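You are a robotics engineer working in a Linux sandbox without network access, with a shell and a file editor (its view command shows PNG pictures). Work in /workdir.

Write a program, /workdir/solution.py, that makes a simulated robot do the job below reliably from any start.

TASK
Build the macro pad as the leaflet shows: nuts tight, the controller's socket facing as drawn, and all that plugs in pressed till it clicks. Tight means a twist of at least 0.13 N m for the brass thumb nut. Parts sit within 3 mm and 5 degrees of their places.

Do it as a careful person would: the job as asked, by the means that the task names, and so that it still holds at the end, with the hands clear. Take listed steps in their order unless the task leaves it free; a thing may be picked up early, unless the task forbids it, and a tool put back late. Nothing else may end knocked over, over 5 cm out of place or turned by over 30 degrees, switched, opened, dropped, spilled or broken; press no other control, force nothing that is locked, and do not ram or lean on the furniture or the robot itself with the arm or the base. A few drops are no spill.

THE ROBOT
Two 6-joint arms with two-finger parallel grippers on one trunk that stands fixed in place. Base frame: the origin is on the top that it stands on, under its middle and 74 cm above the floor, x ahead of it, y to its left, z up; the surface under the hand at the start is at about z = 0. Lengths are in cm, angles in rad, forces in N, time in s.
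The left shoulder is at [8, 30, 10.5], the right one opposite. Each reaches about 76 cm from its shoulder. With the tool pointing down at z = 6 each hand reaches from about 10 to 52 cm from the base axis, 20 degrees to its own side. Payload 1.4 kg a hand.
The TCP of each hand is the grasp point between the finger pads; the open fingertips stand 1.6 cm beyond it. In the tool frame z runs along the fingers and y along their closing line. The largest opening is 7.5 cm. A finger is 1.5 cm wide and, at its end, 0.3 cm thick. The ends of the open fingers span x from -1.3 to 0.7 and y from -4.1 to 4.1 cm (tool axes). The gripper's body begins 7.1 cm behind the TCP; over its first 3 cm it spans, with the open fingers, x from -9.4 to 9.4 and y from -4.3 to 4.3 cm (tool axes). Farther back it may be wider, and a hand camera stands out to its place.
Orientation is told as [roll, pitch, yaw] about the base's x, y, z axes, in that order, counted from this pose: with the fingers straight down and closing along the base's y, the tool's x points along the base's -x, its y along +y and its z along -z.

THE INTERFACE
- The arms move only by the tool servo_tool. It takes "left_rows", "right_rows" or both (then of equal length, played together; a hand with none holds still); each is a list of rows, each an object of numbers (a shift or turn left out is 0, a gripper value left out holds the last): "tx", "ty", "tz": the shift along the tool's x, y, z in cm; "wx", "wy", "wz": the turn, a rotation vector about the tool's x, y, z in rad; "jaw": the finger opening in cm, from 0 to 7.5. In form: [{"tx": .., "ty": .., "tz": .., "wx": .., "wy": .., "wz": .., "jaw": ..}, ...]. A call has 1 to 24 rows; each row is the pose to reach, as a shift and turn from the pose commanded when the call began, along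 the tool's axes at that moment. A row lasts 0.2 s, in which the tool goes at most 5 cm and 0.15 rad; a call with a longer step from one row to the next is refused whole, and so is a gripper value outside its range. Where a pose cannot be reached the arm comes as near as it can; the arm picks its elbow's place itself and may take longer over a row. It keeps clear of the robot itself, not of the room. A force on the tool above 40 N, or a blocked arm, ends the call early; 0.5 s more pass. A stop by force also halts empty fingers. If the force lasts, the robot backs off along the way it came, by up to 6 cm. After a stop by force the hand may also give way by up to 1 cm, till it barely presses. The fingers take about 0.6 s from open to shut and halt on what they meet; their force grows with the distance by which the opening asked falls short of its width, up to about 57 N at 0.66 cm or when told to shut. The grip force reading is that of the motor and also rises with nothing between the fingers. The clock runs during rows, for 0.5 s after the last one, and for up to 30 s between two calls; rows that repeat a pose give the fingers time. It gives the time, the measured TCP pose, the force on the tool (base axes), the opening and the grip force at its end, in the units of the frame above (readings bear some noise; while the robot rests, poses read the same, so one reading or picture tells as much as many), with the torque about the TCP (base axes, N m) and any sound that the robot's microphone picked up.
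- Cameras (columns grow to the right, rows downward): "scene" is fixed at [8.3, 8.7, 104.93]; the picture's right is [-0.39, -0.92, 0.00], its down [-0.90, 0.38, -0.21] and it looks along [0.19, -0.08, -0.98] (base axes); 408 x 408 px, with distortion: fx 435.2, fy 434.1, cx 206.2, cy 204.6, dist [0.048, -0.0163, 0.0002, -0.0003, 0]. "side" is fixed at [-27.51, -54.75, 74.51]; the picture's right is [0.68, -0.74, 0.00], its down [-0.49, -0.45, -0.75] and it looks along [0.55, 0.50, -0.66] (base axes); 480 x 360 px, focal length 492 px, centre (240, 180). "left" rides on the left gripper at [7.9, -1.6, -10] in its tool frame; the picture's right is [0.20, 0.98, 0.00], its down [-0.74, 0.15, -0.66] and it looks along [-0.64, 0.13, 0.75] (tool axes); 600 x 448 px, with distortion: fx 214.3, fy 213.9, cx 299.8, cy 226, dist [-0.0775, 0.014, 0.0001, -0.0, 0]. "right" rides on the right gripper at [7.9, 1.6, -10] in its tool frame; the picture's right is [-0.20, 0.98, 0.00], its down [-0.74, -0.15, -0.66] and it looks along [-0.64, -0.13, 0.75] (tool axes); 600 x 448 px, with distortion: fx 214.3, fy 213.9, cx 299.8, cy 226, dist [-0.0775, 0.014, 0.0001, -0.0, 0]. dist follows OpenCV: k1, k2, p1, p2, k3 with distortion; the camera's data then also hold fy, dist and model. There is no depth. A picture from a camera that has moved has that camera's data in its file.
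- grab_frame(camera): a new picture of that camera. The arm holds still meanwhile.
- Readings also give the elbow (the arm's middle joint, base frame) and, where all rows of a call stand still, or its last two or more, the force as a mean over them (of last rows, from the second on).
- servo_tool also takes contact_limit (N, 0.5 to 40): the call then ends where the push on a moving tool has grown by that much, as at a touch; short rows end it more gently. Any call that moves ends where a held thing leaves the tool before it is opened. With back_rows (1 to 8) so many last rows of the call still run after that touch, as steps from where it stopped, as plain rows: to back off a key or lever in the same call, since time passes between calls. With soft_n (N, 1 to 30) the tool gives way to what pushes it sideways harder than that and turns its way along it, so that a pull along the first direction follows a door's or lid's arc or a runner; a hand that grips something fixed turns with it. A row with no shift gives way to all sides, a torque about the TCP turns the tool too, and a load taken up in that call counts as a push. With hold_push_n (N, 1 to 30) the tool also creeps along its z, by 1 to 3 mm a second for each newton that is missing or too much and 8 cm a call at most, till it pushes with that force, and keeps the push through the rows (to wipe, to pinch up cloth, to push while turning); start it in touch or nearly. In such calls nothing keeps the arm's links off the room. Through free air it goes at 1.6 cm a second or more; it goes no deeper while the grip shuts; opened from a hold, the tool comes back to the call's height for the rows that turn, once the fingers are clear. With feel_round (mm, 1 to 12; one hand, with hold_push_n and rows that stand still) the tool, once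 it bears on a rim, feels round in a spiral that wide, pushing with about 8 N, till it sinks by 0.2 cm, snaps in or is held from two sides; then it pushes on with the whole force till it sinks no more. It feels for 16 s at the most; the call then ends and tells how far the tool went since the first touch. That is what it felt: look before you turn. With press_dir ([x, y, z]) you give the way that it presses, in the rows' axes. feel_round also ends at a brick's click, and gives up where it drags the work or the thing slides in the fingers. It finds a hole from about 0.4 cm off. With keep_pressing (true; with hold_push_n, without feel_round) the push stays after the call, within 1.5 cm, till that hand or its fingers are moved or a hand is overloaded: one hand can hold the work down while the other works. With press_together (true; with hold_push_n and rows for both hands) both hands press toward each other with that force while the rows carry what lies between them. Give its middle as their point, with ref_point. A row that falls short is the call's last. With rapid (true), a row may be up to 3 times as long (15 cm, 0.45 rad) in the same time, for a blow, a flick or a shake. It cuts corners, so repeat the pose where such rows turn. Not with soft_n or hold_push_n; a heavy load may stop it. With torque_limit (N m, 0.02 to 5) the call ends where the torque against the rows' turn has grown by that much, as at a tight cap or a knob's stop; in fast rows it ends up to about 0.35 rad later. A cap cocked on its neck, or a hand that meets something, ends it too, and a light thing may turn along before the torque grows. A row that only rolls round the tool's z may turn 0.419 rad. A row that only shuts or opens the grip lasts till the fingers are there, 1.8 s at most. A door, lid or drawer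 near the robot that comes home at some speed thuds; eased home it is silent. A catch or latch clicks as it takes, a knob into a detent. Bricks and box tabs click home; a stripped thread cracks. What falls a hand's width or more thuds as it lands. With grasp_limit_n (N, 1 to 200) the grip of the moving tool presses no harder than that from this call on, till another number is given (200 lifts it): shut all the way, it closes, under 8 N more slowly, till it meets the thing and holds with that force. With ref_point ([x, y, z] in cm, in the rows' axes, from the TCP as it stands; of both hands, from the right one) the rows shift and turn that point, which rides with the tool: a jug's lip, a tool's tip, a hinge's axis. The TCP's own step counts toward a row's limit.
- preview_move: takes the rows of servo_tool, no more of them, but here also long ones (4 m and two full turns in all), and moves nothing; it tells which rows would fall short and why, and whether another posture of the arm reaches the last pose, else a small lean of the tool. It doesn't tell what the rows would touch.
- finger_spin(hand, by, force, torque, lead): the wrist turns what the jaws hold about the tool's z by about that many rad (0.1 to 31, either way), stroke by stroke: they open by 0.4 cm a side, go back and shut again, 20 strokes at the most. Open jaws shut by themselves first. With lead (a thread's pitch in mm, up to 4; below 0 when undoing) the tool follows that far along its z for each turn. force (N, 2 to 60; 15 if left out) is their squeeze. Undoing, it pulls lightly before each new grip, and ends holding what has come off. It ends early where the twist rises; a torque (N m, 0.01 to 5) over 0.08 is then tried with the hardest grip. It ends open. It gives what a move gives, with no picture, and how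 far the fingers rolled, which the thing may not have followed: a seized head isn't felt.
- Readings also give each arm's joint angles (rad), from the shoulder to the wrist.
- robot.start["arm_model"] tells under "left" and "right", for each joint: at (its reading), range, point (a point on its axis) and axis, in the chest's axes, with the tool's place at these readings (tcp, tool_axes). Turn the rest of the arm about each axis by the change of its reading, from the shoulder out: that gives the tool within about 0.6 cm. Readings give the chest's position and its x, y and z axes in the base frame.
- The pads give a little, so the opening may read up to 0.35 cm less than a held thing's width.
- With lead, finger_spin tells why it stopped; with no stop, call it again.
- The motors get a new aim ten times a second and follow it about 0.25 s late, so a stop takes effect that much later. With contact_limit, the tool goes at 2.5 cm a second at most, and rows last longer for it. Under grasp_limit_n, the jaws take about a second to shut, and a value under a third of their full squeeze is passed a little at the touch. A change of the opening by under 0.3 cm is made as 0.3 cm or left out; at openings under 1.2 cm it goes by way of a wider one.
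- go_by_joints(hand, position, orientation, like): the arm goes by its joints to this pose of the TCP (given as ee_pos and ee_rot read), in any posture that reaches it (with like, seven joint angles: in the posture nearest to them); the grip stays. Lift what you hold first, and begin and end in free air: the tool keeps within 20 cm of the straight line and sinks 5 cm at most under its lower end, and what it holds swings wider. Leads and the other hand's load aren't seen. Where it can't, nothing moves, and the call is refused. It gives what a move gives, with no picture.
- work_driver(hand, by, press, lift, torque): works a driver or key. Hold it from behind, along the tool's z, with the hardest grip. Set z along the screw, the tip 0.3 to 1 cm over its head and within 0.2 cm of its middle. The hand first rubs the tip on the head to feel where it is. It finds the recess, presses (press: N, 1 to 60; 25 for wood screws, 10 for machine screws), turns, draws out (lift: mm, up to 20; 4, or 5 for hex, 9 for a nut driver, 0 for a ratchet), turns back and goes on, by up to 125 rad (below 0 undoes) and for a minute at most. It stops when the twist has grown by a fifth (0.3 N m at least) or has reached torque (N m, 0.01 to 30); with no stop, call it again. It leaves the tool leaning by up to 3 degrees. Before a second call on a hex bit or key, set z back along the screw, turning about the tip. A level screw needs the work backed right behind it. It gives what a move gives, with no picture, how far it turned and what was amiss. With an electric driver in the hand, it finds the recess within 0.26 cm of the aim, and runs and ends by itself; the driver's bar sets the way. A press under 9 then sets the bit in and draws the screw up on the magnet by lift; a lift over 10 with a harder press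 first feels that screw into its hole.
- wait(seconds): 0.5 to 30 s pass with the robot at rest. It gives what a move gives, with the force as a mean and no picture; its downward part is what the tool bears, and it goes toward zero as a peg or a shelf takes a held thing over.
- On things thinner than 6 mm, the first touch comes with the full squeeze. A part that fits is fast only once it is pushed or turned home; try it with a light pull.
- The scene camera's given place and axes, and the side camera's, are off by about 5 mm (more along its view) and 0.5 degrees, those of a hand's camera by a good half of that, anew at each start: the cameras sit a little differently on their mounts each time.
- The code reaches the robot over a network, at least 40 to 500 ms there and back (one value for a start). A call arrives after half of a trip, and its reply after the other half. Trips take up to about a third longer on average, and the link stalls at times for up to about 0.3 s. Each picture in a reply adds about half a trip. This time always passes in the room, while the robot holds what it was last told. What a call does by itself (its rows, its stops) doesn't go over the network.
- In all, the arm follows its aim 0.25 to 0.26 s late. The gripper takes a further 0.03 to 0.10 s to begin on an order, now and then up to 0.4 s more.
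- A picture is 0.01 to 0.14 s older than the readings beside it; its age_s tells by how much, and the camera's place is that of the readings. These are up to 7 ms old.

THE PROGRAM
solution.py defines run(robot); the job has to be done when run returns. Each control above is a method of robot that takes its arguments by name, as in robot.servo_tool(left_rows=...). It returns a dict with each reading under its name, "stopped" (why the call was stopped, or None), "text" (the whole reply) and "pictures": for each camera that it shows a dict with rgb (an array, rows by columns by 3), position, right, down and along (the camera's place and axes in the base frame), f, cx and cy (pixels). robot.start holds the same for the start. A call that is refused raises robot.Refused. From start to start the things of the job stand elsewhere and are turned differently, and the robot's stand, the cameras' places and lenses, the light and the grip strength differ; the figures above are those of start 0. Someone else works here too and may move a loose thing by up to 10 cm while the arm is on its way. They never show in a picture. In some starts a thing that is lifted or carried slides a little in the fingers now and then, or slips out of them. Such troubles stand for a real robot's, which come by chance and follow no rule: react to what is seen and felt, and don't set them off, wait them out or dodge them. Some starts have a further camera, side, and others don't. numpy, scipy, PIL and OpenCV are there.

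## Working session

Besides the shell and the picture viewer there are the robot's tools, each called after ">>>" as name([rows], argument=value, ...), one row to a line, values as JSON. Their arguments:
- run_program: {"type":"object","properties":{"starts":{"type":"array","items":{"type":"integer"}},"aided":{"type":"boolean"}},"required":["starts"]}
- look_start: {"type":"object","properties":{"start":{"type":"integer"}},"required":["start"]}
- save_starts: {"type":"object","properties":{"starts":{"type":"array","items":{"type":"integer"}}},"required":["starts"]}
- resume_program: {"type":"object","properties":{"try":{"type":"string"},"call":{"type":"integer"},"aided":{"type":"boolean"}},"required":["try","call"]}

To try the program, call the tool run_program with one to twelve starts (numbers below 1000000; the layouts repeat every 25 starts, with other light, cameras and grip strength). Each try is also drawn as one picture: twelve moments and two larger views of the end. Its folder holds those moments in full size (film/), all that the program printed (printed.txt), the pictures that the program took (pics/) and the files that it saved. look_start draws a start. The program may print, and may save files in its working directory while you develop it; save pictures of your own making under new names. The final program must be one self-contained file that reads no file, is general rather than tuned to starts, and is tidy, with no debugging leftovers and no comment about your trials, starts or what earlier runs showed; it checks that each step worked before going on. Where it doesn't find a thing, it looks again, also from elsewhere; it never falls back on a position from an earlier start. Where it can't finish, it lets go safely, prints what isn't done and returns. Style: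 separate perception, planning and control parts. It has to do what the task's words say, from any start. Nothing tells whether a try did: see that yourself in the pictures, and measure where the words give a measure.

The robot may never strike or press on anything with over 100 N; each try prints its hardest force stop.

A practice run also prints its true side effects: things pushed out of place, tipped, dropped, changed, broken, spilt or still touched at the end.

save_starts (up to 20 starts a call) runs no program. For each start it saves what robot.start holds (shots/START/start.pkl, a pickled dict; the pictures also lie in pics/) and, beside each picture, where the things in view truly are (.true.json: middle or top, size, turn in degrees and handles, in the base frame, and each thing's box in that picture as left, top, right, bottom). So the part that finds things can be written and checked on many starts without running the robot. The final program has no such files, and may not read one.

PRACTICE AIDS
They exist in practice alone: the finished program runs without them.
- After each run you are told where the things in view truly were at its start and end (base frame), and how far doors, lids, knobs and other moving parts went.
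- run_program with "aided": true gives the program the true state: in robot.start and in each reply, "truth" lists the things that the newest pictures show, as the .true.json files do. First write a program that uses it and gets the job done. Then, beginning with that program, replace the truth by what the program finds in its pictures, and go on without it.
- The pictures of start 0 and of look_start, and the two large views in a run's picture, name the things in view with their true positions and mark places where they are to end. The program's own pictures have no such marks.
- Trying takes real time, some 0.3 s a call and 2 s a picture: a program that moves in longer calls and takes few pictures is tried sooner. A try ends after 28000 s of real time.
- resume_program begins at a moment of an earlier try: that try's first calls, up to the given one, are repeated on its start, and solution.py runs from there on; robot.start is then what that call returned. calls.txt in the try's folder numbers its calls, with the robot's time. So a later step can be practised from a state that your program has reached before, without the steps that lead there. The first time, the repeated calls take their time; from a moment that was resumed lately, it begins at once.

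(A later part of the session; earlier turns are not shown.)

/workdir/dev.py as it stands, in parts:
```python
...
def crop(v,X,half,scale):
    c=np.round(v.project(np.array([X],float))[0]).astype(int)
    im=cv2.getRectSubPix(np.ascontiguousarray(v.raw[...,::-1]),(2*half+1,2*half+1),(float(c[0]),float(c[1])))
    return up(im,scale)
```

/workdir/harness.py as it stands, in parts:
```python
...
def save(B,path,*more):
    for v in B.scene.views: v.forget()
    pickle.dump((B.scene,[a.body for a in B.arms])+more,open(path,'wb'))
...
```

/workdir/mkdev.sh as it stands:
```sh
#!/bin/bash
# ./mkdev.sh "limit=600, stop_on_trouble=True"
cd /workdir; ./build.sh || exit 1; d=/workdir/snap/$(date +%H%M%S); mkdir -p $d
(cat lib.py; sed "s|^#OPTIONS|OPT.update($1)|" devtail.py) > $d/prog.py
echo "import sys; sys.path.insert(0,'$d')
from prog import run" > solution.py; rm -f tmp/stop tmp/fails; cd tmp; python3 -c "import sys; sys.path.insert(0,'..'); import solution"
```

>>> run_program(starts=[112,113,114,115,116,117,118,119,120,121,122,123], aided=false)

```text
start 112: the program ran to its end; ended at 1267 s after 883 calls; force stops 0; side effects: none; picture: runs/069_start112/film.png
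truly, at the start (base frame, cm): macro pad base middle [23.3, -21.1, 1.6], turned -94.0 degrees; cork sheet middle [37.9, -17.9, 1.3], turned -94.0 degrees; green circuit board middle [20.6, -40.8, 1.1], turned -15.0 degrees; white spacer middle [39.6, -41.5, 1.3], turned -90.0 degrees; macro pad switch plate middle [25.9, 5.5, 1.4], turned -93.0 degrees; orange top frame middle [39.0, 4.8, 1.4], turned -94.0 degrees; brass thumb nut middle [33.3, -52.8, 0.7], turned -49.0 degrees; brass thumb nut middle [53.6, 3.1, 0.7], turned -166.0 degrees; blue controller board middle [31.1, -14.9, 0.6], turned -28.0 degrees; small display middle [10.3, 2.8, 0.5], turned -77.0 degrees; red key switch middle [6.6, -16.7, 0.8], turned 135.0 degrees; yellow key switch middle [22.6, -49.5, 0.8], turned -178.0 degrees; green key switch middle [46.6, -0.2, 0.8], turned -54.0 degrees; blue key switch middle [29.2, -50.3, 0.8], turned 29.0 degrees; red keycap middle [31.2, -23.3, 0.6], turned 169.0 degrees; yellow keycap middle [49.8, 4.0, 0.6], turned -80.0 degrees
truly, at the end (base frame, cm): macro pad base middle [23.1, -21.1, 1.6], turned -94.0 degrees; cork sheet middle [23.1, -21.1, 1.0], turned -94.0 degrees; green circuit board middle [23.1, -21.0, 2.1], turned -94.0 degrees; white spacer middle [23.1, -21.0, 1.4], turned -94.0 degrees; macro pad switch plate middle [23.1, -21.0, 1.6], turned -94.0 degrees; orange top frame middle [23.1, -21.0, 1.9], turned -94.0 degrees; brass thumb nut middle [22.5, -29.9, 2.7], turned -25.0 degrees; brass thumb nut middle [23.7, -12.3, 2.7], turned -19.0 degrees; blue controller board middle [23.5, -15.3, 1.8], turned -94.0 degrees; small display middle [23.5, -15.2, 2.6], turned -96.0 degrees; red key switch middle [23.3, -17.8, 2.0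], turned 176.0 degrees; yellow key switch middle [23.2, -19.7, 2.0], turned -94.0 degrees; green key switch middle [23.0, -21.6, 2.0], turned 176.0 degrees; blue key switch middle [22.9, -23.5, 2.0], turned -94.0 degrees; red keycap middle [23.3, -17.8, 3.0], turned 176.0 degrees; yellow keycap middle [23.2, -19.7, 3.0], turned -4.0 degrees
The macro pad is built.

start 113: the program ran to its end; ended at 1386 s after 1026 calls; force stops 0; side effects: none; picture: runs/069_start113/film.png
truly, at the start (base frame, cm): macro pad base middle [9.5, -15.4, 1.6], turned 12.0 degrees; cork sheet middle [39.6, -18.0, 1.7], turned -90.0 degrees; green circuit board middle [33.4, -31.0, 1.8], turned 72.0 degrees; white spacer middle [39.6, -41.5, 1.3], turned -90.0 degrees; macro pad switch plate middle [25.5, 5.4, 1.4], turned -96.0 degrees; orange top frame middle [39.6, 5.5, 1.4], turned -90.0 degrees; brass thumb nut middle [23.3, -16.5, 0.7], turned -17.0 degrees; brass thumb nut middle [50.9, 15.3, 0.7], turned 42.0 degrees; blue controller board middle [8.7, 1.7, 0.6], turned -150.0 degrees; small display middle [18.7, -44.4, 0.5], turned 124.0 degrees; red key switch middle [24.4, -10.3, 0.8], turned 97.0 degrees; yellow key switch middle [28.3, -14.7, 0.8], turned 61.0 degrees; green key switch middle [23.5, -21.1, 0.8], turned 94.0 degrees; blue key switch middle [20.3, -48.4, 0.8], turned -95.0 degrees; red keycap middle [38.8, 6.2, 0.6], turned 96.0 degrees; yellow keycap middle [15.1, -0.8, 0.6], turned 76.0 degrees
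truly, at the end (base frame, cm): macro pad base middle [14.3, -14.6, 1.6], turned -64.0 degrees; cork sheet middle [14.4, -14.6, 1.0], turned -64.0 degrees; green circuit board middle [14.3, -14.6, 2.1], turned -64.0 degrees; white spacer middle [14.3, -14.5, 1.4], turned -64.0 degrees; macro pad switch plate middle [14.3, -14.6, 1.6], turned -64.0 degrees; orange top frame middle [14.3, -14.6, 1.9], turned -64.0 degrees; brass thumb nut middle [18.2, -22.5, 2.7], turned 26.0 degrees; brass thumb nut middle [10.5, -6.7, 2.7], turned -121.0 degrees; blue controller board middle [11.9, -9.3, 1.8], turned -64.0 degrees; small display middle [11.8, -9.3, 2.6], turned -64.0 degrees; red key switch middle [12.9, -11.6, 2.0], turned -154.0 degrees; yellow key switch middle [13.7, -13.3, 2.0], turned 116.0 degrees; green key switch middle [14.5, -15.1, 2.0], turned 114.0 degrees; blue key switch middle [15.4, -16.8, 2.0], turned -154.0 degrees; red keycap middle [12.9, -11.6, 3.0], turned 115.0 degrees; yellow keycap middle [13.7, -13.3, 3.0], turned 116.0 degrees
Trouble: something beside the blue switch is in the fingers' way.
Trouble: the fingers have missed the red keycap.
The macro pad is built.

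start 114: the program ran to its end; ended at 1514 s after 945 calls; force stops 0; side effects: none; picture: runs/069_start114/film.png
truly, at the start (base frame, cm): macro pad base middle [22.1, -1.9, 1.6], turned 9.0 degrees; cork sheet middle [39.6, -8.0, 1.3], turned -90.0 degrees; green circuit board middle [26.4, -34.2, 2.3], turned 116.0 degrees; white spacer middle [40.3, -32.4, 1.3], turned -89.0 degrees; macro pad switch plate middle [24.2, 15.5, 1.4], turned -90.0 degrees; orange top frame middle [39.6, 15.5, 1.4], turned -90.0 degrees; brass thumb nut middle [52.4, -38.1, 0.7], turned -120.0 degrees; brass thumb nut middle [54.2, 18.1, 0.7], turned 153.0 degrees; blue controller board middle [45.8, -1.1, 0.6], turned -168.0 degrees; small display middle [42.4, -20.0, 0.5], turned 114.0 degrees; red key switch middle [24.9, -17.7, 0.8], turned 141.0 degrees; yellow key switch middle [13.8, -13.4, 0.8], turned 120.0 degrees; green key switch middle [46.0, -33.6, 0.8], turned 142.0 degrees; blue key switch middle [19.8, -22.5, 0.8], turned -61.0 degrees; red keycap middle [33.1, -13.4, 0.6], turned 12.0 degrees; yellow keycap middle [41.3, 8.7, 0.6], turned 104.0 degrees
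truly, at the end (base frame, cm): macro pad base middle [22.1, -1.8, 1.6], turned 8.0 degrees; cork sheet middle [22.1, -1.8, 1.0], turned -172.0 degrees; green circuit board middle [22.1, -1.8, 2.1], turned 8.0 degrees; white spacer middle [22.1, -1.8, 1.4], turned -172.0 degrees; macro pad switch plate middle [22.1, -1.8, 1.6], turned 8.0 degrees; orange top frame middle [22.1, -1.8, 1.9], turned -172.0 degrees; brass thumb nut middle [30.8, -0.5, 2.7], turned 83.0 degrees; brass thumb nut middle [13.4, -3.1, 2.7], turned -151.0 degrees; blue controller board middle [16.3, -2.6, 1.8], turned 8.0 degrees; small display middle [16.3, -2.6, 2.6], turned 8.0 degrees; red key switch middle [18.9, -2.3, 2.0], turned 8.0 degrees; yellow key switch middle [20.8, -2.0, 2.0], turned 98.0 degrees; green key switch middle [22.7, -1.7, 2.0], turned -172.0 degrees; blue key switch middle [24.6, -1.4, 2.0], turned -172.0 degrees; red keycap middle [18.9, -2.3, 3.0], turned 8.0 degrees; yellow keycap middle [20.8, -2.0, 3.0], turned -170.0 degrees
Trouble: something beside the nut is in the fingers' way.
The macro pad is built.

start 115: the program ran to its end; ended at 1224 s after 835 calls; force stops 0; side effects: none; picture: runs/069_start115/film.png
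truly, at the start (base frame, cm): macro pad base middle [15.8, -17.2, 1.6], turned -91.0 degrees; cork sheet middle [40.1, -27.4, 1.3], turned -89.0 degrees; green circuit board middle [26.5, -50.8, 2.3], turned -74.0 degrees; white spacer middle [37.2, -51.4, 0.8], turned -88.0 degrees; macro pad switch plate middle [24.2, -4.5, 1.4], turned -90.0 degrees; orange top frame middle [41.1, -4.6, 1.4], turned -90.0 degrees; brass thumb nut middle [25.4, -33.2, 0.7], turned -28.0 degrees; brass thumb nut middle [29.7, -8.2, 0.7], turned 71.0 degrees; blue controller board middle [19.4, -50.3, 0.6], turned -44.0 degrees; small display middle [6.8, -9.4, 0.5], turned -93.0 degrees; red key switch middle [46.3, -26.9, 0.8], turned 70.0 degrees; yellow key switch middle [13.0, -42.1, 0.8], turned -87.0 degrees; green key switch middle [26.9, -37.7, 0.8], turned 174.0 degrees; blue key switch middle [20.6, -36.5, 0.8], turned 123.0 degrees; red keycap middle [33.5, -28.6, 0.6], turned -42.0 degrees; yellow keycap middle [23.8, -22.5, 0.6], turned -173.0 degrees
truly, at the end (base frame, cm): macro pad base middle [16.1, -5.6, 1.6], turned -93.0 degrees; cork sheet middle [16.1, -5.7, 1.0], turned -94.0 degrees; green circuit board middle [16.1, -5.6, 2.1], turned -94.0 degrees; white spacer middle [16.1, -5.7, 1.4], turned 86.0 degrees; macro pad switch plate middle [16.0, -5.6, 1.6], turned -93.0 degrees; orange top frame middle [16.1, -5.6, 1.9], turned -93.0 degrees; brass thumb nut middle [15.5, -14.4, 2.7], turned -161.0 degrees; brass thumb nut middle [16.6, 3.2, 2.7], turned 1.0 degrees; blue controller board middle [16.5, 0.2, 1.8], turned -94.0 degrees; small display middle [16.5, 0.2, 2.6], turned -94.0 degrees; red key switch middle [16.2, -2.4, 2.0], turned -93.0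 degrees; green key switch middle [16.0, -6.2, 2.0], turned -93.0 degrees; blue key switch middle [15.9, -8.1, 2.0], turned 177.0 degrees; red keycap middle [16.2, -2.4, 3.0], turned -3.0 degrees; yellow keycap middle [16.1, -4.3, 3.0], turned 177.0 degrees; green keycap middle [16.0, -6.2, 3.0], turned 86.0 degrees
The macro pad is built.

start 116: the program ran to its end; ended at 1320 s after 915 calls; force stops 0; side effects: none; picture: runs/069_start116/film.png
truly, at the start (base frame, cm): macro pad base middle [25.3, -46.3, 1.6], turned -77.0 degrees; cork sheet middle [39.9, -43.4, 1.3], turned -88.0 degrees; green circuit board middle [27.9, -65.9, 2.2], turned 32.0 degrees; white spacer middle [39.6, -66.5, 1.3], turned -90.0 degrees; macro pad switch plate middle [23.5, -18.8, 1.4], turned -93.0 degrees; orange top frame middle [39.5, -19.0, 1.4], turned -90.0 degrees; brass thumb nut middle [46.6, -74.4, 0.7], turned -123.0 degrees; brass thumb nut middle [13.4, -32.0, 0.7], turned -125.0 degrees; blue controller board middle [32.8, -23.4, 0.6], turned 52.0 degrees; small display middle [50.1, -69.1, 0.5], turned -96.0 degrees; red key switch middle [14.1, -63.7, 0.8], turned 30.0 degrees; yellow key switch middle [13.9, -76.9, 0.8], turned 58.0 degrees; green key switch middle [33.6, -28.6, 0.8], turned 74.0 degrees; blue key switch middle [19.7, -32.8, 0.8], turned 59.0 degrees; red keycap middle [47.3, -31.7, 0.6], turned 42.0 degrees; yellow keycap middle [43.9, -21.0, 0.6], turned -5.0 degrees
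truly, at the end (base frame, cm): macro pad base middle [25.3, -46.2, 1.6], turned -77.0 degrees; cork sheet middle [25.3, -46.3, 1.0], turned -77.0 degrees; green circuit board middle [25.3, -46.2, 2.1], turned 103.0 degrees; white spacer middle [25.2, -46.2, 1.4], turned -77.0 degrees; macro pad switch plate middle [25.2, -46.2, 1.6], turned 103.0 degrees; orange top frame middle [25.2, -46.2, 1.9], turned 103.0 degrees; brass thumb nut middle [27.3, -54.8, 2.7], turned 41.0 degrees; brass thumb nut middle [23.3, -37.7, 2.7], turned 12.0 degrees; blue controller board middle [26.5, -51.9, 1.8], turned 103.0 degrees; small display middle [26.6, -51.9, 2.6], turned 102.0 degrees; green key switch middle [25.1, -45.7, 2.0], turned 13.0 degrees; blue key switch middle [24.7, -43.8, 2.0], turned -77.0 degrees; red keycap middle [26.0, -49.4, 3.0], turned 13.0 degrees; yellow keycap middle [25.5, -47.5, 3.0], turned 13.0 degrees; green keycap middle [25.1, -45.7, 3.0], turned 103.0 degrees; blue keycap middle [24.7, -43.8, 3.0], turned -167.0 degrees
Trouble: the hand does not get to the display.
Trouble: something beside the red keycap is in the fingers' way.
The macro pad is built.

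start 117: the program ran to its end; ended at 1441 s after 920 calls; force stops 0; side effects: none; picture: runs/069_start117/film.png
truly, at the start (base frame, cm): macro pad base middle [26.7, -38.2, 1.6], turned -98.0 degrees; cork sheet middle [41.7, -38.6, 1.3], turned -88.0 degrees; green circuit board middle [40.3, -58.8, 2.6], turned -100.0 degrees; white spacer middle [42.4, -62.1, 0.8], turned -88.0 degrees; macro pad switch plate middle [24.2, -14.5, 1.4], turned -90.0 degrees; orange top frame middle [39.6, -14.5, 1.4], turned -90.0 degrees; brass thumb nut middle [35.7, -64.7, 0.7], turned -18.0 degrees; brass thumb nut middle [34.0, -6.7, 0.7], turned 168.0 degrees; blue controller board middle [50.6, -7.8, 0.6], turned -105.0 degrees; small display middle [17.2, -60.6, 0.5], turned 106.0 degrees; red key switch middle [34.7, -35.2, 0.8], turned -96.0 degrees; green key switch middle [9.3, -70.6, 0.8], turned 130.0 degrees; blue key switch middle [7.9, -45.5, 0.8], turned -63.0 degrees; red keycap middle [31.9, -18.2, 0.6], turned 152.0 degrees; yellow keycap middle [17.7, -19.9, 0.6], turned -179.0 degrees; green keycap middle [22.3, -60.6, 0.6], turned -124.0 degrees
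truly, at the end (base frame, cm): macro pad base middle [26.7, -38.2, 1.6], turned -99.0 degrees; cork sheet middle [26.7, -38.2, 1.0], turned -99.0 degrees; green circuit board middle [26.7, -38.2, 2.1], turned 81.0 degrees; white spacer middle [26.7, -38.2, 1.3], turned -99.0 degrees; macro pad switch plate middle [26.7, -38.2, 1.6], turned 81.0 degrees; orange top frame middle [26.7, -38.2, 1.9], turned -99.0 degrees; brass thumb nut middle [28.1, -29.5, 2.7], turned -40.0 degrees; brass thumb nut middle [25.3, -46.9, 2.7], turned -121.0 degrees; blue controller board middle [25.8, -43.9, 1.8], turned 80.0 degrees; small display middle [25.8, -43.9, 2.6], turned -100.0 degrees; red key switch middle [26.2, -41.4, 2.0], turned -9.0 degrees; yellow key switch middle [26.5, -39.5, 2.0], turned 171.0 degrees; green key switch middle [26.8, -37.6, 2.0], turned -9.0 degrees; blue key switch middle [27.1, -35.7, 2.0], turned -9.0 degrees; red keycap middle [26.2, -41.4, 3.0], turned 171.0 degrees; yellow keycap middle [26.5, -39.5, 3.0], turned -99.0 degrees
Trouble: something beside the nut is in the fingers' way.
Trouble: the green switch has slipped.
The macro pad is built.

start 118: the program ran to its end; ended at 1244 s after 861 calls; force stops 0; side effects: none; picture: runs/069_start118/film.png
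truly, at the start (base frame, cm): macro pad base middle [26.9, -10.6, 1.6], turned 90.0 degrees; cork sheet middle [39.6, -8.0, 1.3], turned -90.0 degrees; green circuit board middle [39.9, -29.2, 2.5], turned -70.0 degrees; white spacer middle [40.6, -32.1, 1.3], turned -99.0 degrees; macro pad switch plate middle [24.2, 15.5, 1.4], turned -90.0 degrees; orange top frame middle [42.4, 15.9, 0.8], turned -94.0 degrees; brass thumb nut middle [25.6, -29.0, 0.7], turned 43.0 degrees; brass thumb nut middle [21.1, -1.5, 0.7], turned 4.0 degrees; blue controller board middle [33.7, -3.1, 0.6], turned 174.0 degrees; small display middle [17.7, -1.6, 0.5], turned 177.0 degrees; red key switch middle [32.4, 1.5, 0.8], turned 101.0 degrees; yellow key switch middle [15.0, -41.9, 0.8], turned 48.0 degrees; green key switch middle [23.5, -43.7, 0.8], turned -134.0 degrees; blue key switch middle [18.1, -27.2, 0.8], turned 45.0 degrees; red keycap middle [15.2, -16.0, 0.6], turned 21.0 degrees; yellow keycap middle [29.3, 23.1, 0.6], turned -89.0 degrees
truly, at the end (base frame, cm): macro pad base middle [27.0, -10.6, 1.6], turned 89.0 degrees; cork sheet middle [27.0, -10.6, 1.0], turned -91.0 degrees; green circuit board middle [27.0, -10.6, 2.1], turned -91.0 degrees; white spacer middle [27.0, -10.6, 1.4], turned 90.0 degrees; macro pad switch plate middle [27.0, -10.6, 1.6], turned -90.0 degrees; orange top frame middle [27.0, -10.7, 1.9], turned -91.0 degrees; brass thumb nut middle [26.9, -19.4, 2.7], turned -157.0 degrees; brass thumb nut middle [27.1, -1.8, 2.7], turned 128.0 degrees; blue controller board middle [27.1, -4.8, 1.8], turned -90.0 degrees; small display middle [27.1, -4.8, 2.6], turned -91.0 degrees; red key switch middle [27.1, -7.3, 2.0], turned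 180.0 degrees; yellow key switch middle [27.0, -9.2, 2.0], turned 89.0 degrees; green key switch middle [27.0, -11.2, 2.0], turned 0.0 degrees; blue key switch middle [27.0, -13.1, 2.0], turned 180.0 degrees; red keycap middle [27.1, -7.3, 3.0], turned 89.0 degrees; yellow keycap middle [27.0, -9.2, 3.0], turned 179.0 degrees
The macro pad is built.

start 119: the program ran to its end; ended at 1388 s after 821 calls; force stops 0; side effects: none; picture: runs/069_start119/film.png
truly, at the start (base frame, cm): macro pad base middle [24.2, -18.0, 1.6], turned -90.0 degrees; cork sheet middle [39.6, -18.0, 1.3], turned -90.0 degrees; green circuit board middle [19.5, -41.9, 1.9], turned 61.0 degrees; white spacer middle [42.2, -41.1, 0.8], turned -91.0 degrees; macro pad switch plate middle [25.3, 5.1, 1.4], turned -86.0 degrees; orange top frame middle [39.6, 5.5, 1.4], turned -90.0 degrees; brass thumb nut middle [31.3, -38.7, 0.7], turned 38.0 degrees; brass thumb nut middle [34.1, -15.5, 0.7], turned 23.0 degrees; blue controller board middle [12.8, -18.2, 0.6], turned 4.0 degrees; small display middle [32.4, -20.3, 0.5], turned 2.0 degrees; red key switch middle [18.7, -14.8, 0.8], turned -71.0 degrees; yellow key switch middle [30.9, -25.2, 0.8], turned 94.0 degrees; green key switch middle [12.5, -7.7, 0.8], turned -149.0 degrees; blue key switch middle [36.0, -30.7, 0.8], turned -146.0 degrees; red keycap middle [33.9, -6.9, 0.6], turned -62.0 degrees; yellow keycap middle [44.7, 11.5, 0.6], turned 159.0 degrees
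truly, at the end (base frame, cm): macro pad base middle [24.1, -18.0, 1.6], turned -91.0 degrees; cork sheet middle [24.1, -17.9, 1.0], turned -91.0 degrees; green circuit board middle [24.1, -17.9, 2.1], turned -91.0 degrees; white spacer middle [24.1, -17.9, 1.3], turned -91.0 degrees; macro pad switch plate middle [24.1, -17.9, 1.6], turned -91.0 degrees; orange top frame middle [24.1, -18.0, 1.9], turned -91.0 degrees; brass thumb nut middle [24.2, -9.2, 2.7], turned -143.0 degrees; brass thumb nut middle [23.9, -26.8, 2.7], turned 162.0 degrees; blue controller board middle [24.2, -12.1, 1.8], turned -91.0 degrees; small display middle [24.2, -12.1, 2.6], turned 88.0 degrees; red key switch middle [24.1, -14.7, 2.0], turned -1.0 degrees; yellow key switch middle [24.1, -16.6, 2.0], turned 89.0 degrees; green key switch middle [24.1, -18.5, 2.0], turned -91.0 degrees; blue key switch middle [24.0, -20.4, 2.0], turned 89.0 degrees; red keycap middle [24.1, -14.7, 3.0], turned -1.0 degrees; yellow keycap middle [24.1, -16.6, 3.0], turned 88.0 degrees
The macro pad is built.

start 120: the program ran to its end; ended at 1204 s after 765 calls; force stops 0; side effects: none; picture: runs/069_start120/film.png
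truly, at the start (base frame, cm): macro pad base middle [24.1, -41.6, 1.6], turned -94.0 degrees; cork sheet middle [39.0, -43.3, 1.3], turned -91.0 degrees; green circuit board middle [24.9, -74.1, 1.8], turned -176.0 degrees; white spacer middle [39.6, -66.5, 1.3], turned -90.0 degrees; macro pad switch plate middle [23.4, -19.6, 1.4], turned -83.0 degrees; orange top frame middle [43.1, -18.9, 0.8], turned -90.0 degrees; brass thumb nut middle [12.2, -56.3, 0.7], turned 109.0 degrees; brass thumb nut middle [32.1, -22.0, 0.7], turned 145.0 degrees; blue controller board middle [31.4, -45.7, 0.6], turned -81.0 degrees; small display middle [15.8, -45.6, 0.5], turned -35.0 degrees; red key switch middle [30.9, -33.4, 0.8], turned -162.0 degrees; yellow key switch middle [29.1, -57.6, 0.8], turned 49.0 degrees; green key switch middle [44.9, -43.0, 0.8], turned 65.0 degrees; blue key switch middle [16.0, -53.5, 0.8], turned -5.0 degrees; red keycap middle [6.5, -45.2, 0.6], turned -94.0 degrees; yellow keycap middle [15.7, -23.7, 0.6], turned 57.0 degrees
truly, at the end (base frame, cm): macro pad base middle [24.1, -41.7, 1.6], turned -95.0 degrees; cork sheet middle [24.1, -41.7, 1.0], turned 85.0 degrees; green circuit board middle [24.1, -41.6, 2.1], turned -95.0 degrees; white spacer middle [24.1, -41.7, 1.4], turned -95.0 degrees; macro pad switch plate middle [24.1, -41.6, 1.6], turned -95.0 degrees; orange top frame middle [24.0, -41.7, 1.9], turned 85.0 degrees; brass thumb nut middle [24.8, -32.9, 2.7], turned -56.0 degrees; brass thumb nut middle [23.3, -50.4, 2.7], turned -141.0 degrees; blue controller board middle [24.6, -35.8, 1.8], turned -95.0 degrees; small display middle [24.6, -35.8, 2.6], turned -95.0 degrees; red key switch middle [24.4, -38.4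, 2.0], turned 86.0 degrees; yellow key switch middle [24.2, -40.3, 2.0], turned -5.0 degrees; green key switch middle [24.0, -42.2, 2.0], turned 85.0 degrees; blue key switch middle [23.9, -44.1, 2.0], turned -4.0 degrees; red keycap middle [24.4, -38.4, 3.0], turned 175.0 degrees; yellow keycap middle [24.2, -40.3, 3.0], turned -5.0 degrees
Trouble: the cork sheet has slipped.
The macro pad is built.

start 121: the program ran to its end; ended at 1289 s after 879 calls; force stops 0; side effects: none; picture: runs/069_start121/film.png
truly, at the start (base frame, cm): macro pad base middle [25.5, -19.4, 1.6], turned -87.0 degrees; cork sheet middle [39.6, -18.0, 1.3], turned -90.0 degrees; green circuit board middle [21.1, -43.8, 1.9], turned 165.0 degrees; white spacer middle [39.6, -41.5, 1.3], turned -90.0 degrees; macro pad switch plate middle [25.4, 4.6, 1.4], turned -89.0 degrees; orange top frame middle [39.6, 5.5, 1.4], turned -90.0 degrees; brass thumb nut middle [34.1, -23.3, 0.7], turned -158.0 degrees; brass thumb nut middle [33.1, 3.8, 0.7], turned -16.0 degrees; blue controller board middle [32.6, -13.4, 0.6], turned -61.0 degrees; small display middle [14.9, 2.3, 0.5], turned -166.0 degrees; red key switch middle [15.5, -35.1, 0.8], turned 61.0 degrees; yellow key switch middle [15.3, -26.3, 0.8], turned -47.0 degrees; green key switch middle [21.2, -39.0, 0.8], turned -122.0 degrees; blue key switch middle [28.2, -34.7, 0.8], turned 118.0 degrees; red keycap middle [11.0, -17.0, 0.6], turned -77.0 degrees; yellow keycap middle [53.8, 9.7, 0.6], turned -60.0 degrees
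truly, at the end (base frame, cm): macro pad base middle [25.3, -19.4, 1.6], turned -87.0 degrees; cork sheet middle [25.3, -19.4, 1.0], turned -87.0 degrees; green circuit board middle [25.4, -19.4, 2.1], turned -87.0 degrees; white spacer middle [25.3, -19.4, 1.4], turned -87.0 degrees; macro pad switch plate middle [25.3, -19.3, 1.6], turned -87.0 degrees; orange top frame middle [25.4, -19.4, 1.9], turned -87.0 degrees; brass thumb nut middle [25.8, -28.1, 2.7], turned -87.0 degrees; brass thumb nut middle [24.9, -10.6, 2.7], turned 137.0 degrees; blue controller board middle [25.1, -13.6, 1.8], turned -88.0 degrees; small display middle [25.1, -13.6, 2.6], turned -89.0 degrees; red key switch middle [25.1, -16.1, 2.0], turned 92.0 degrees; yellow key switch middle [25.2, -18.0, 2.0], turned -177.0 degrees; blue key switch middle [25.4, -21.8, 2.0], turned 2.0 degrees; red keycap middle [25.1, -16.1, 3.0], turned 2.0 degrees; yellow keycap middle [25.2, -18.0, 3.0], turned -88.0 degrees; green keycap middle [25.3, -19.9, 3.0], turned 92.0 degrees
The macro pad is built.

start 122: the program ran to its end; ended at 710 s after 381 calls; force stops 0; side effects: none; picture: runs/069_start122/film.png
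truly, at the start (base frame, cm): macro pad base middle [18.8, -14.0, 1.6], turned -174.0 degrees; cork sheet middle [39.6, -8.0, 1.3], turned -90.0 degrees; green circuit board middle [21.9, -30.8, 2.3], turned 106.0 degrees; white spacer middle [40.1, -30.8, 1.3], turned -87.0 degrees; macro pad switch plate middle [27.3, 15.2, 1.4], turned -88.0 degrees; orange top frame middle [36.4, 15.6, 0.8], turned -87.0 degrees; brass thumb nut middle [32.7, -9.8, 0.7], turned 1.0 degrees; brass thumb nut middle [32.6, -0.1, 0.7], turned -76.0 degrees; blue controller board middle [8.4, 6.4, 0.6], turned -125.0 degrees; small display middle [32.7, -25.3, 0.5], turned -34.0 degrees; red key switch middle [32.7, -14.8, 0.8], turned -130.0 degrees; yellow key switch middle [28.7, -35.3, 0.8], turned -122.0 degrees; green key switch middle [24.5, -2.0, 0.8], turned 2.0 degrees; blue key switch middle [21.3, -0.4, 0.8], turned -99.0 degrees; red keycap middle [14.2, 6.8, 0.6], turned 11.0 degrees; yellow keycap middle [27.1, -5.8, 0.6], turned -112.0 degrees
truly, at the end (base frame, cm): macro pad base middle [19.1, -11.0, 1.6], turned 171.0 degrees; cork sheet middle [22.1, -19.1, 0.1], turned -9.0 degrees; green circuit board middle [22.2, -19.1, 1.2], turned 171.0 degrees; white spacer middle [22.1, -19.1, 0.4], turned -9.0 degrees; macro pad switch plate middle [27.3, 15.2, 1.4], turned -88.0 degrees; orange top frame middle [36.4, 15.6, 0.8], turned -87.0 degrees; brass thumb nut middle [32.7, -9.8, 0.7], turned 1.0 degrees; brass thumb nut middle [32.6, -0.1, 0.7], turned -76.0 degrees; blue controller board middle [8.4, 6.4, 0.6], turned -125.0 degrees; small display middle [32.7, -25.3, 0.5], turned -34.0 degrees; red key switch middle [32.7, -14.8, 0.8], turned -130.0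 degrees; yellow key switch middle [28.7, -35.3, 0.8], turned -122.0 degrees; green key switch middle [24.5, -2.0, 0.8], turned 2.0 degrees; blue key switch middle [21.3, -0.4, 0.8], turned -99.0 degrees; red keycap middle [14.2, 6.8, 0.6], turned 11.0 degrees; yellow keycap middle [27.1, -5.8, 0.6], turned -112.0 degrees
Trouble: the circuit board does not lie flat on the stack.
Trouble: the spacer does not lie flat on the stack.
Trouble: the pad is not where it was.
Trouble: the circuit board is not to be seen.
Trouble: the circuit board is not to be seen.
Trouble: the circuit board is not to be seen.
Trouble: the circuit board is not to be seen.
Trouble: the circuit board is not to be seen.
Could not lay the spacer: the circuit board is not to be seen.
Not done: lay the spacer; lay the switch plate; lay the top frame; look for the small parts; start the first nut; tighten the first nut; start the second nut; tighten the second nut; plug in the controller; plug in the display; plug in the red switch; plug in the yellow switch; plug in the green switch; plug in the blue switch; plug in the red keycap; plug in the yellow keycap; plug in the green keycap; plug in the blue keycap; plug in the knob

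start 123: the program ran to its end; ended at 1551 s after 1116 calls; force stops 0; side effects: none; picture: runs/069_start123/film.png
truly, at the start (base frame, cm): macro pad base middle [12.3, -16.9, 1.6], turned 178.0 degrees; cork sheet middle [40.0, -17.3, 1.3], turned -90.0 degrees; green circuit board middle [34.9, -45.2, 2.0], turned -92.0 degrees; white spacer middle [39.6, -41.5, 1.3], turned -90.0 degrees; macro pad switch plate middle [25.8, 4.6, 1.4], turned -98.0 degrees; orange top frame middle [39.6, 5.5, 1.4], turned -90.0 degrees; brass thumb nut middle [46.7, -41.6, 0.7], turned -172.0 degrees; brass thumb nut middle [30.3, -12.4, 0.7], turned 128.0 degrees; blue controller board middle [30.6, -24.5, 0.6], turned 168.0 degrees; small display middle [40.0, 8.5, 0.5], turned 1.0 degrees; red key switch middle [46.1, -45.3, 0.8], turned 163.0 degrees; yellow key switch middle [23.7, -31.8, 0.8], turned 170.0 degrees; green key switch middle [20.7, -43.3, 0.8], turned -180.0 degrees; blue key switch middle [24.4, -42.9, 0.8], turned -132.0 degrees; red keycap middle [33.5, 4.3, 0.6], turned 103.0 degrees; yellow keycap middle [45.0, -1.2, 0.6], turned -43.0 degrees
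truly, at the end (base frame, cm): macro pad base middle [17.1, -10.9, 1.6], turned 176.0 degrees; cork sheet middle [17.0, -10.9, 1.0], turned -4.0 degrees; green circuit board middle [17.1, -10.9, 2.1], turned -3.0 degrees; white spacer middle [17.1, -10.9, 1.4], turned 176.0 degrees; macro pad switch plate middle [17.1, -10.9, 1.6], turned -3.0 degrees; orange top frame middle [17.1, -10.9, 1.9], turned 176.0 degrees; brass thumb nut middle [8.3, -10.4, 2.7], turned -85.0 degrees; brass thumb nut middle [25.9, -11.5, 2.7], turned -73.0 degrees; blue controller board middle [11.3, -10.5, 1.8], turned -4.0 degrees; small display middle [11.3, -10.6, 2.6], turned -2.0 degrees; yellow key switch middle [15.8, -10.8, 2.0], turned -94.0 degrees; green key switch middle [17.7, -10.9, 2.0], turned -94.0 degrees; blue key switch middle [19.6, -11.1, 2.0], turned 177.0 degrees; red keycap middle [13.9, -10.7, 3.0], turned -4.0 degrees; yellow keycap middle [15.8, -10.8, 3.0], turned 177.0 degrees; green keycap middle [17.7, -10.9, 3.0], turned 176.0 degrees
Trouble: something beside the display is in the fingers' way.
Trouble: the hand does not get to the display.
Trouble: something beside the display is in the fingers' way.
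The macro pad is built.
```

```bash
cd /workdir; for d in runs/069*; do echo "## $d $(wc -l < $d/calls.txt)"; cut -c1-200 $d/printed.txt | uniq -c | head -30; done
```

```text
## runs/069_start112 883
      1 The macro pad is built.
## runs/069_start113 1026
      1 Trouble: something beside the blue switch is in the fingers' way.
      1 Trouble: the fingers have missed the red keycap.
      1 The macro pad is built.
## runs/069_start114 945
      1 Trouble: something beside the nut is in the fingers' way.
      1 The macro pad is built.
## runs/069_start115 835
      1 The macro pad is built.
## runs/069_start116 915
      1 Trouble: the hand does not get to the display.
      1 Trouble: something beside the red keycap is in the fingers' way.
      1 The macro pad is built.
## runs/069_start117 920
      1 Trouble: something beside the nut is in the fingers' way.
      1 Trouble: the green switch has slipped.
      1 The macro pad is built.
## runs/069_start118 861
      1 The macro pad is built.
## runs/069_start119 821
      1 The macro pad is built.
## runs/069_start120 765
      1 Trouble: the cork sheet has slipped.
      1 The macro pad is built.
## runs/069_start121 879
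      1 The macro pad is built.
## runs/069_start122 381
      1 Trouble: the circuit board does not lie flat on the stack.
      1 Trouble: the spacer does not lie flat on the stack.
      1 Trouble: the pad is not where it was.
      5 Trouble: the circuit board is not to be seen.
      1 Could not lay the spacer: the circuit board is not to be seen.
      1 Not done: lay the spacer; lay the switch plate; lay the top frame; look for the small parts; start the first nut; tighten the first nut; start the second nut; tighten the second nut; plug in the contr
## runs/069_start123 1116
      1 Trouble: something beside the display is in the fingers' way.
      1 Trouble: the hand does not get to the display.
      1 Trouble: something beside the display is in the fingers' way.
      1 The macro pad is built.
```

```bash
cd /workdir && cp solution.py solution_C.py && python3 - <<'E'
from PIL import Image, ImageDraw
import glob
o=Image.new('RGB',(1600,1200))
for i,d in enumerate(sorted(glob.glob('runs/069*'))):
    f=sorted(glob.glob(d+'/pics/*.png'),key=lambda s:int(s.split('/')[-1].split('_')[0]))[-1]
    m=Image.open(d+'/film.png'); m=m.crop((120,600,520,1000)); ImageDraw.Draw(m).text((5,5),d[-3:],fill='red'); o.paste(m,(i%4*400,i//4*400))
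o.save('v/a.png'); print(Image.open(d+'/film.png').size, Image.open(sorted(glob.glob(d+'/film/*'))[-1]).size)
E
ls runs/069_start122/pics | grep png | tr '\n' ' '
```

```text
(1280, 1000) (640, 400)
000_left.png 000_right.png 000_scene.png 000_side.png 002_left.png 005_left.png 007_left.png 010_left.png 012_left.png 018_right.png 020_right.png 023_right.png 025_right.png 028_right.png 030_right.png 033_right.png 035_right.png 038_right.png 040_right.png 042_right.png 045_right.png 060_right.png 068_right.png 071_right.png 084_right.png 087_right.png 092_right.png 097_right.png 102_right.png 109_right.png 112_right.png 119_right.png 124_right.png 126_right.png 140_right.png 142_right.png 153_right.png 157_right.png 161_right.png 174_right.png 176_right.png 185_right.png 188_left.png 191_left.png 194_right.png 198_left.png 200_left.png 202_left.png 205_left.png 207_left.png 212_right.png 214_right.png 216_right.png 218_right.png 220_right.png 223_right.png 225_right.png 229_right.png 232_right.png 235_right.png 237_right.png 241_left.png 243_left.png 246_right.png 250_left.png 252_left.png 254_left.png 256_left.png 258_left.png 262_right.png 264_right.png 266_right.png 268_right.png 270_right.png 274_right.png 276_right.png 278_right.png 280_right.png 282_right.png 284_right.png 288_left.png 290_left.png 293_right.png 297_left.png 299_left.png 301_left.png 303_left.png 305_left.png 308_right.png 310_right.png 314_right.png 316_right.png 318_right.png 320_right.png 322_right.png 324_right.png 326_right.png 328_right.png 331_right.png 334_left.png 336_left.png 339_right.png 341_right.png 345_left.png 347_left.png 349_left.png 352_left.png 354_left.png 357_right.png 360_right.png 362_right.png 365_right.png 367_right.png 369_right.png 371_right.png 373_right.png 375_right.png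 378_right.png 380_right.png 383_left.png 385_left.png 388_right.png 392_left.png 394_left.png 396_left.png 398_left.png 400_left.png 403_right.png 405_right.png 409_right.png 411_right.png 413_right.png 415_right.png 417_right.png 419_right.png 421_right.png 423_right.png 425_right.png 
```

View /workdir/runs/069_start122/film.png

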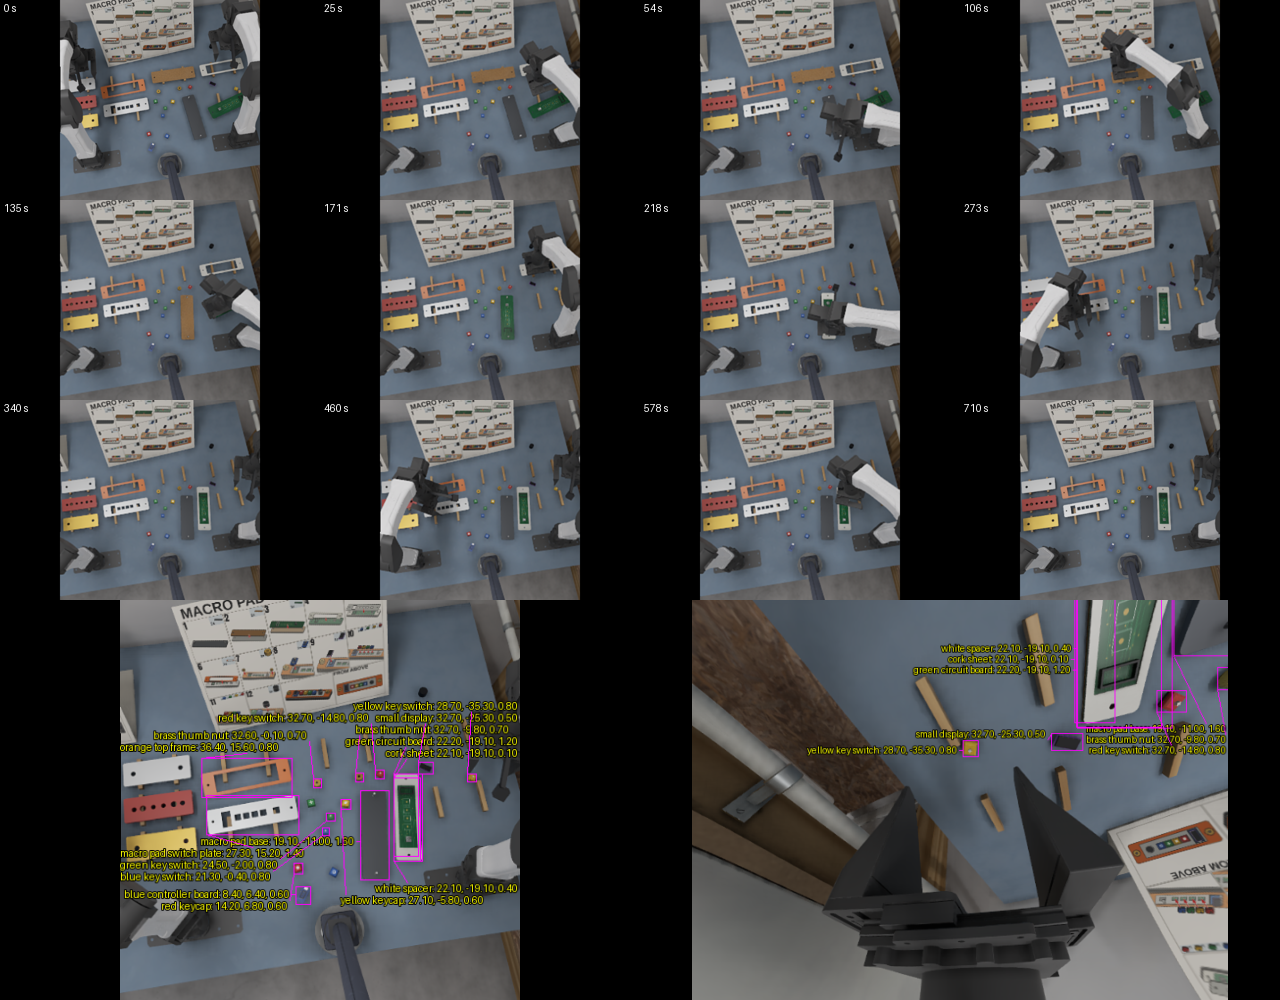

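```bash
cd /workdir && python3 - <<'E'
from PIL import Image, ImageDraw
o=Image.new('RGB',(1800,1792))
for i,n in enumerate((109,112,119,124,126,140,142,153,157,161,174,176)):
    m=Image.open(f'runs/069_start122/pics/{n:03}_right.png').convert('RGB'); ImageDraw.Draw(m).text((5,5),str(n),fill='red'); o.paste(m,(i%3*600,i//3*448))
o.save('v/a.png')
E
sed -n 95,180p runs/069_start122/calls.txt | awk '{printf "%s:%s:%s  ", $1,$2,substr($4,1,4)}'
```

```text
95:148.1:serv  96:148.9:serv  97:149.7:serv  98:150.5:serv  99:151.7:serv  100:152.7:serv  101:152.8:grab  102:154.1:serv  103:155.1:serv  104:156.4:serv  105:156.5:grab  106:161.9:serv  107:162.0:grab  108:162.2:prev  109:163.2:serv  110:164.0:serv  111:164.8:serv  112:165.6:serv  113:166.4:serv  114:167.6:serv  115:168.4:serv  116:169.2:serv  117:170.8:serv  118:172.4:serv  119:172.4:grab  120:176.4:serv  121:176.5:grab  122:178.6:serv  123:179.4:serv  124:180.2:serv  125:181.0:serv  126:182.2:serv  127:187.6:serv  128:193.0:serv  129:194.0:serv  130:194.1:grab  131:195.2:serv  132:196.2:serv  133:197.4:serv  134:197.5:grab  135:206.4:serv  136:207.6:serv  137:207.7:grab  138:207.9:prev  139:208.9:serv  140:209.7:serv  141:210.4:serv  142:211.2:serv  143:212.0:serv  144:213.0:serv  145:213.8:serv  146:214.6:serv  147:216.4:serv  148:218.0:serv  149:218.1:grab  150:220.0:serv  151:220.1:grab  152:225.5:serv  153:226.7:serv  154:227.7:serv  155:228.7:serv  156:230.1:serv  157:231.1:serv  158:232.5:serv  159:232.6:grab  160:235.9:serv  161:239.8:serv  162:239.9:grab  163:243.3:serv  164:243.4:grab  165:247.6:serv  166:252.2:serv  167:252.2:grab  168:257.9:serv  169:261.4:serv  170:261.4:grab  171:266.4:serv  172:266.5:grab  173:268.6:serv  174:268.7:grab  175:273.3:serv  176:273.4:grab  177:278.4:serv  178:278.5:grab  179:283.9:serv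  180:285.3:serv  
```

View /workdir/v/a.png

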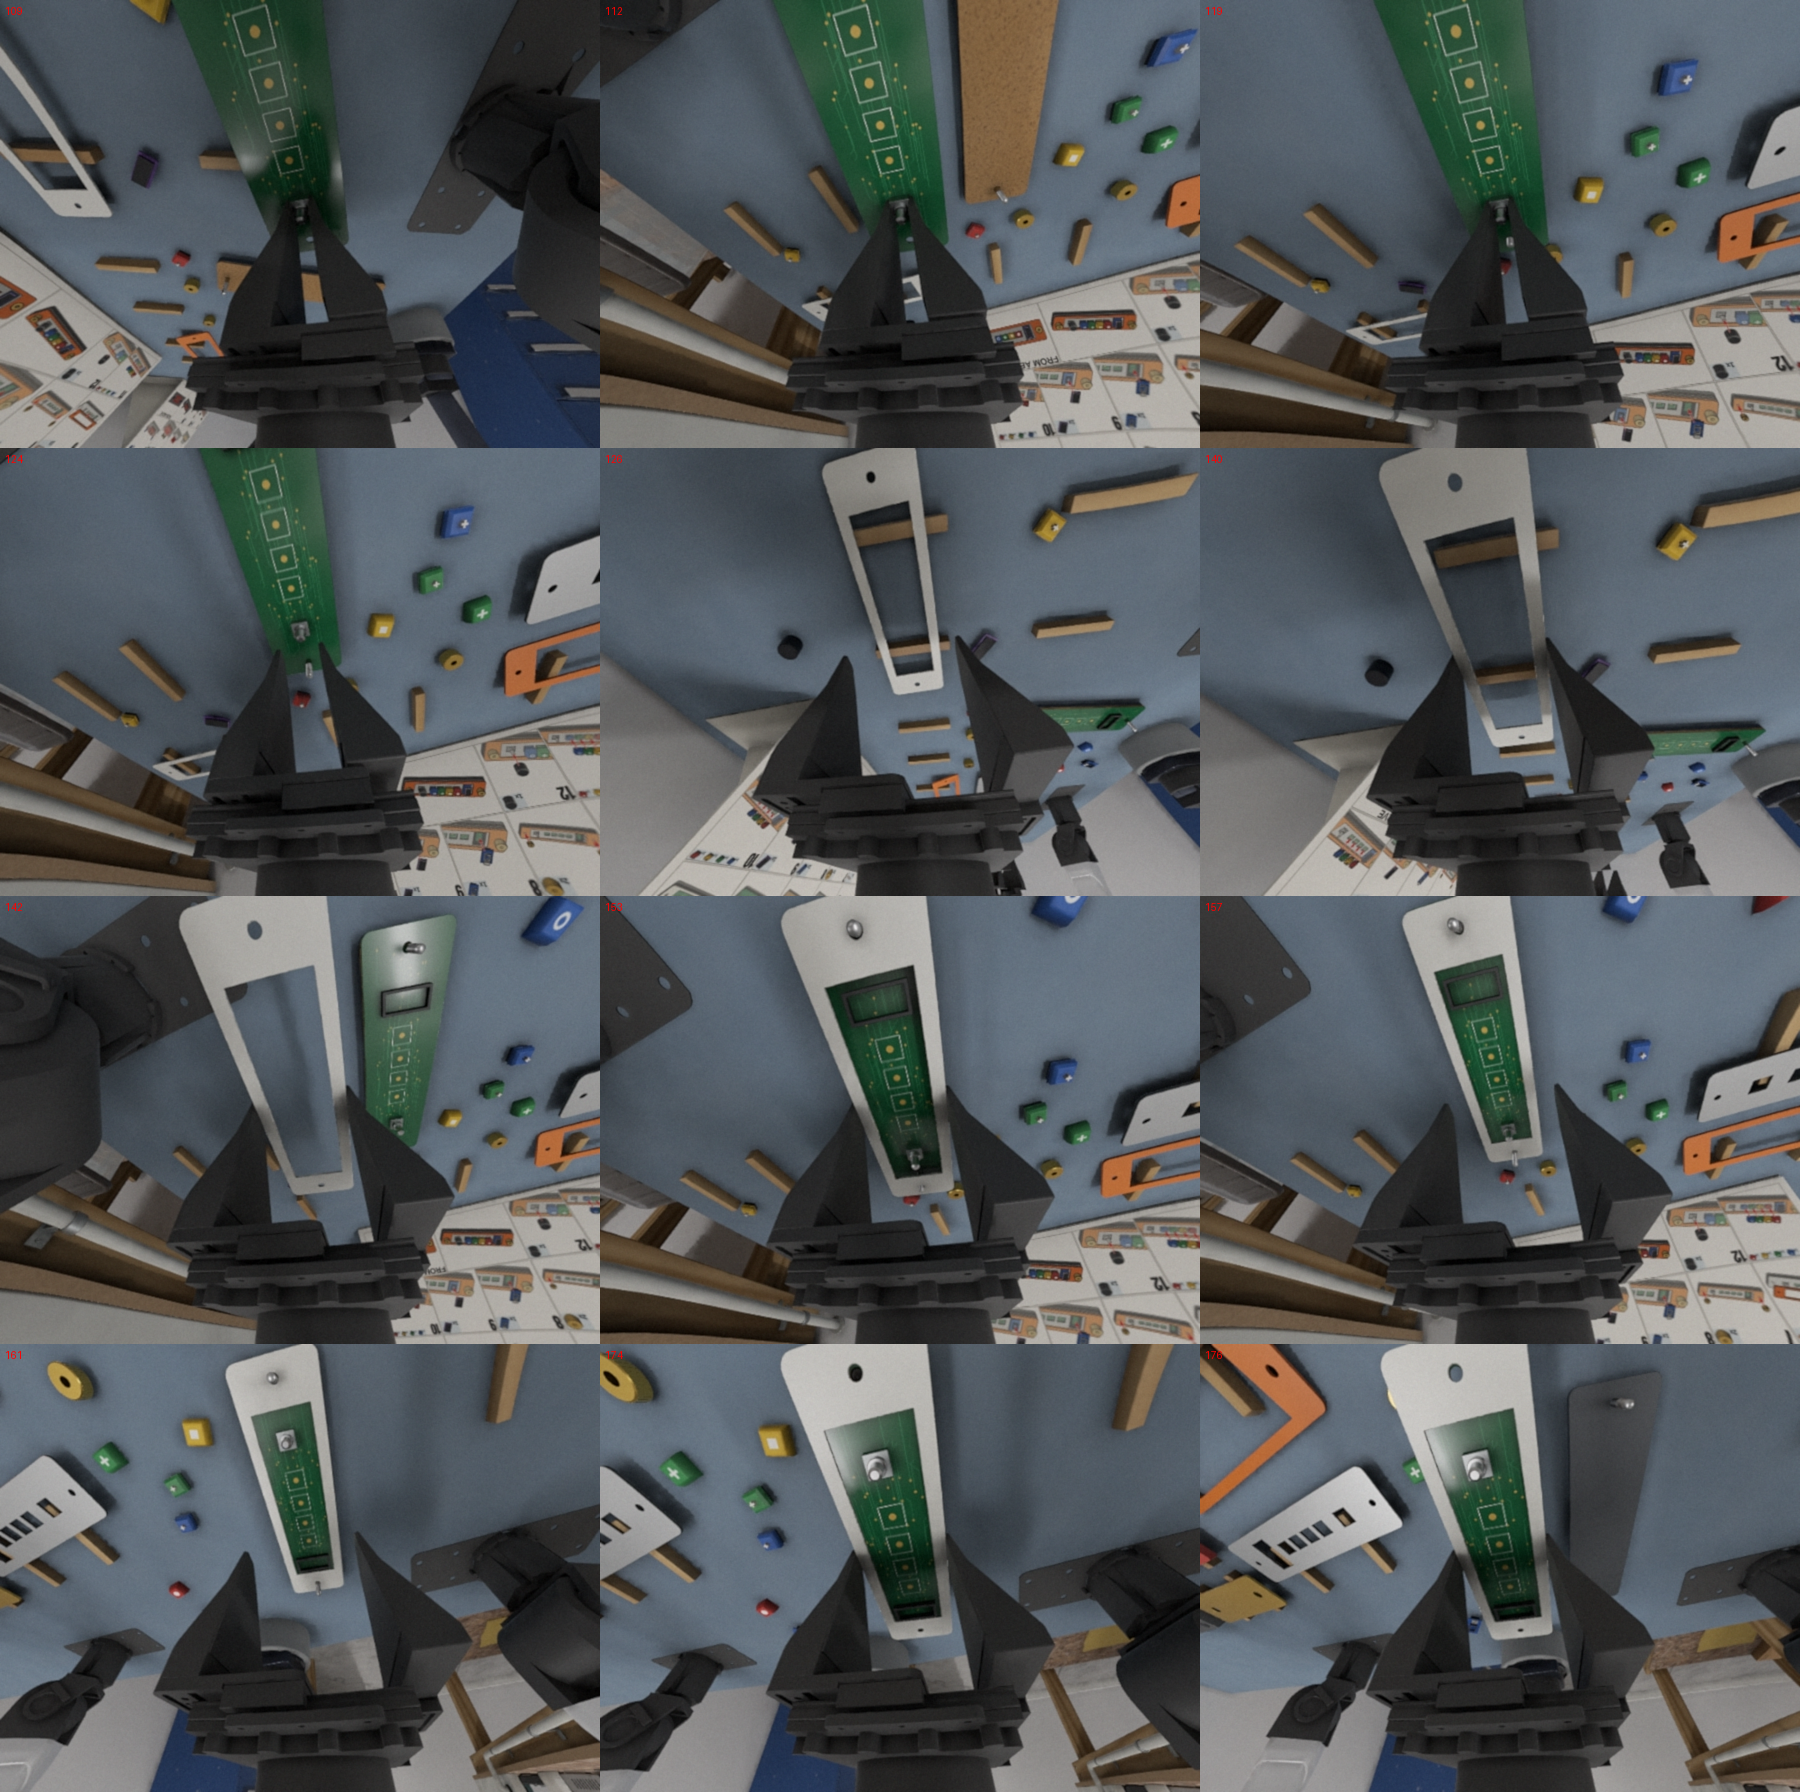

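```bash
cd /workdir && python3 - <<'E'
from PIL import Image, ImageDraw
import glob
o=Image.new('RGB',(1920,1600))
for i,d in enumerate(sorted(glob.glob('runs/069*'))):
    f=sorted(glob.glob(d+'/pics/*.png'),key=lambda s:int(s.split('/')[-1].split('_')[0]))[-1]
    m=Image.open(sorted(glob.glob(d+'/film/*'))[-1]).convert('RGB'); ImageDraw.Draw(m).text((5,5),d[-3:],fill='red'); o.paste(m,(i%3*640,i//3*400))
o.save('v/a.png')
E
./mkdev.sh "limit=500, last_step=4, stop_on_trouble=True"
```

```text
(no output)
```

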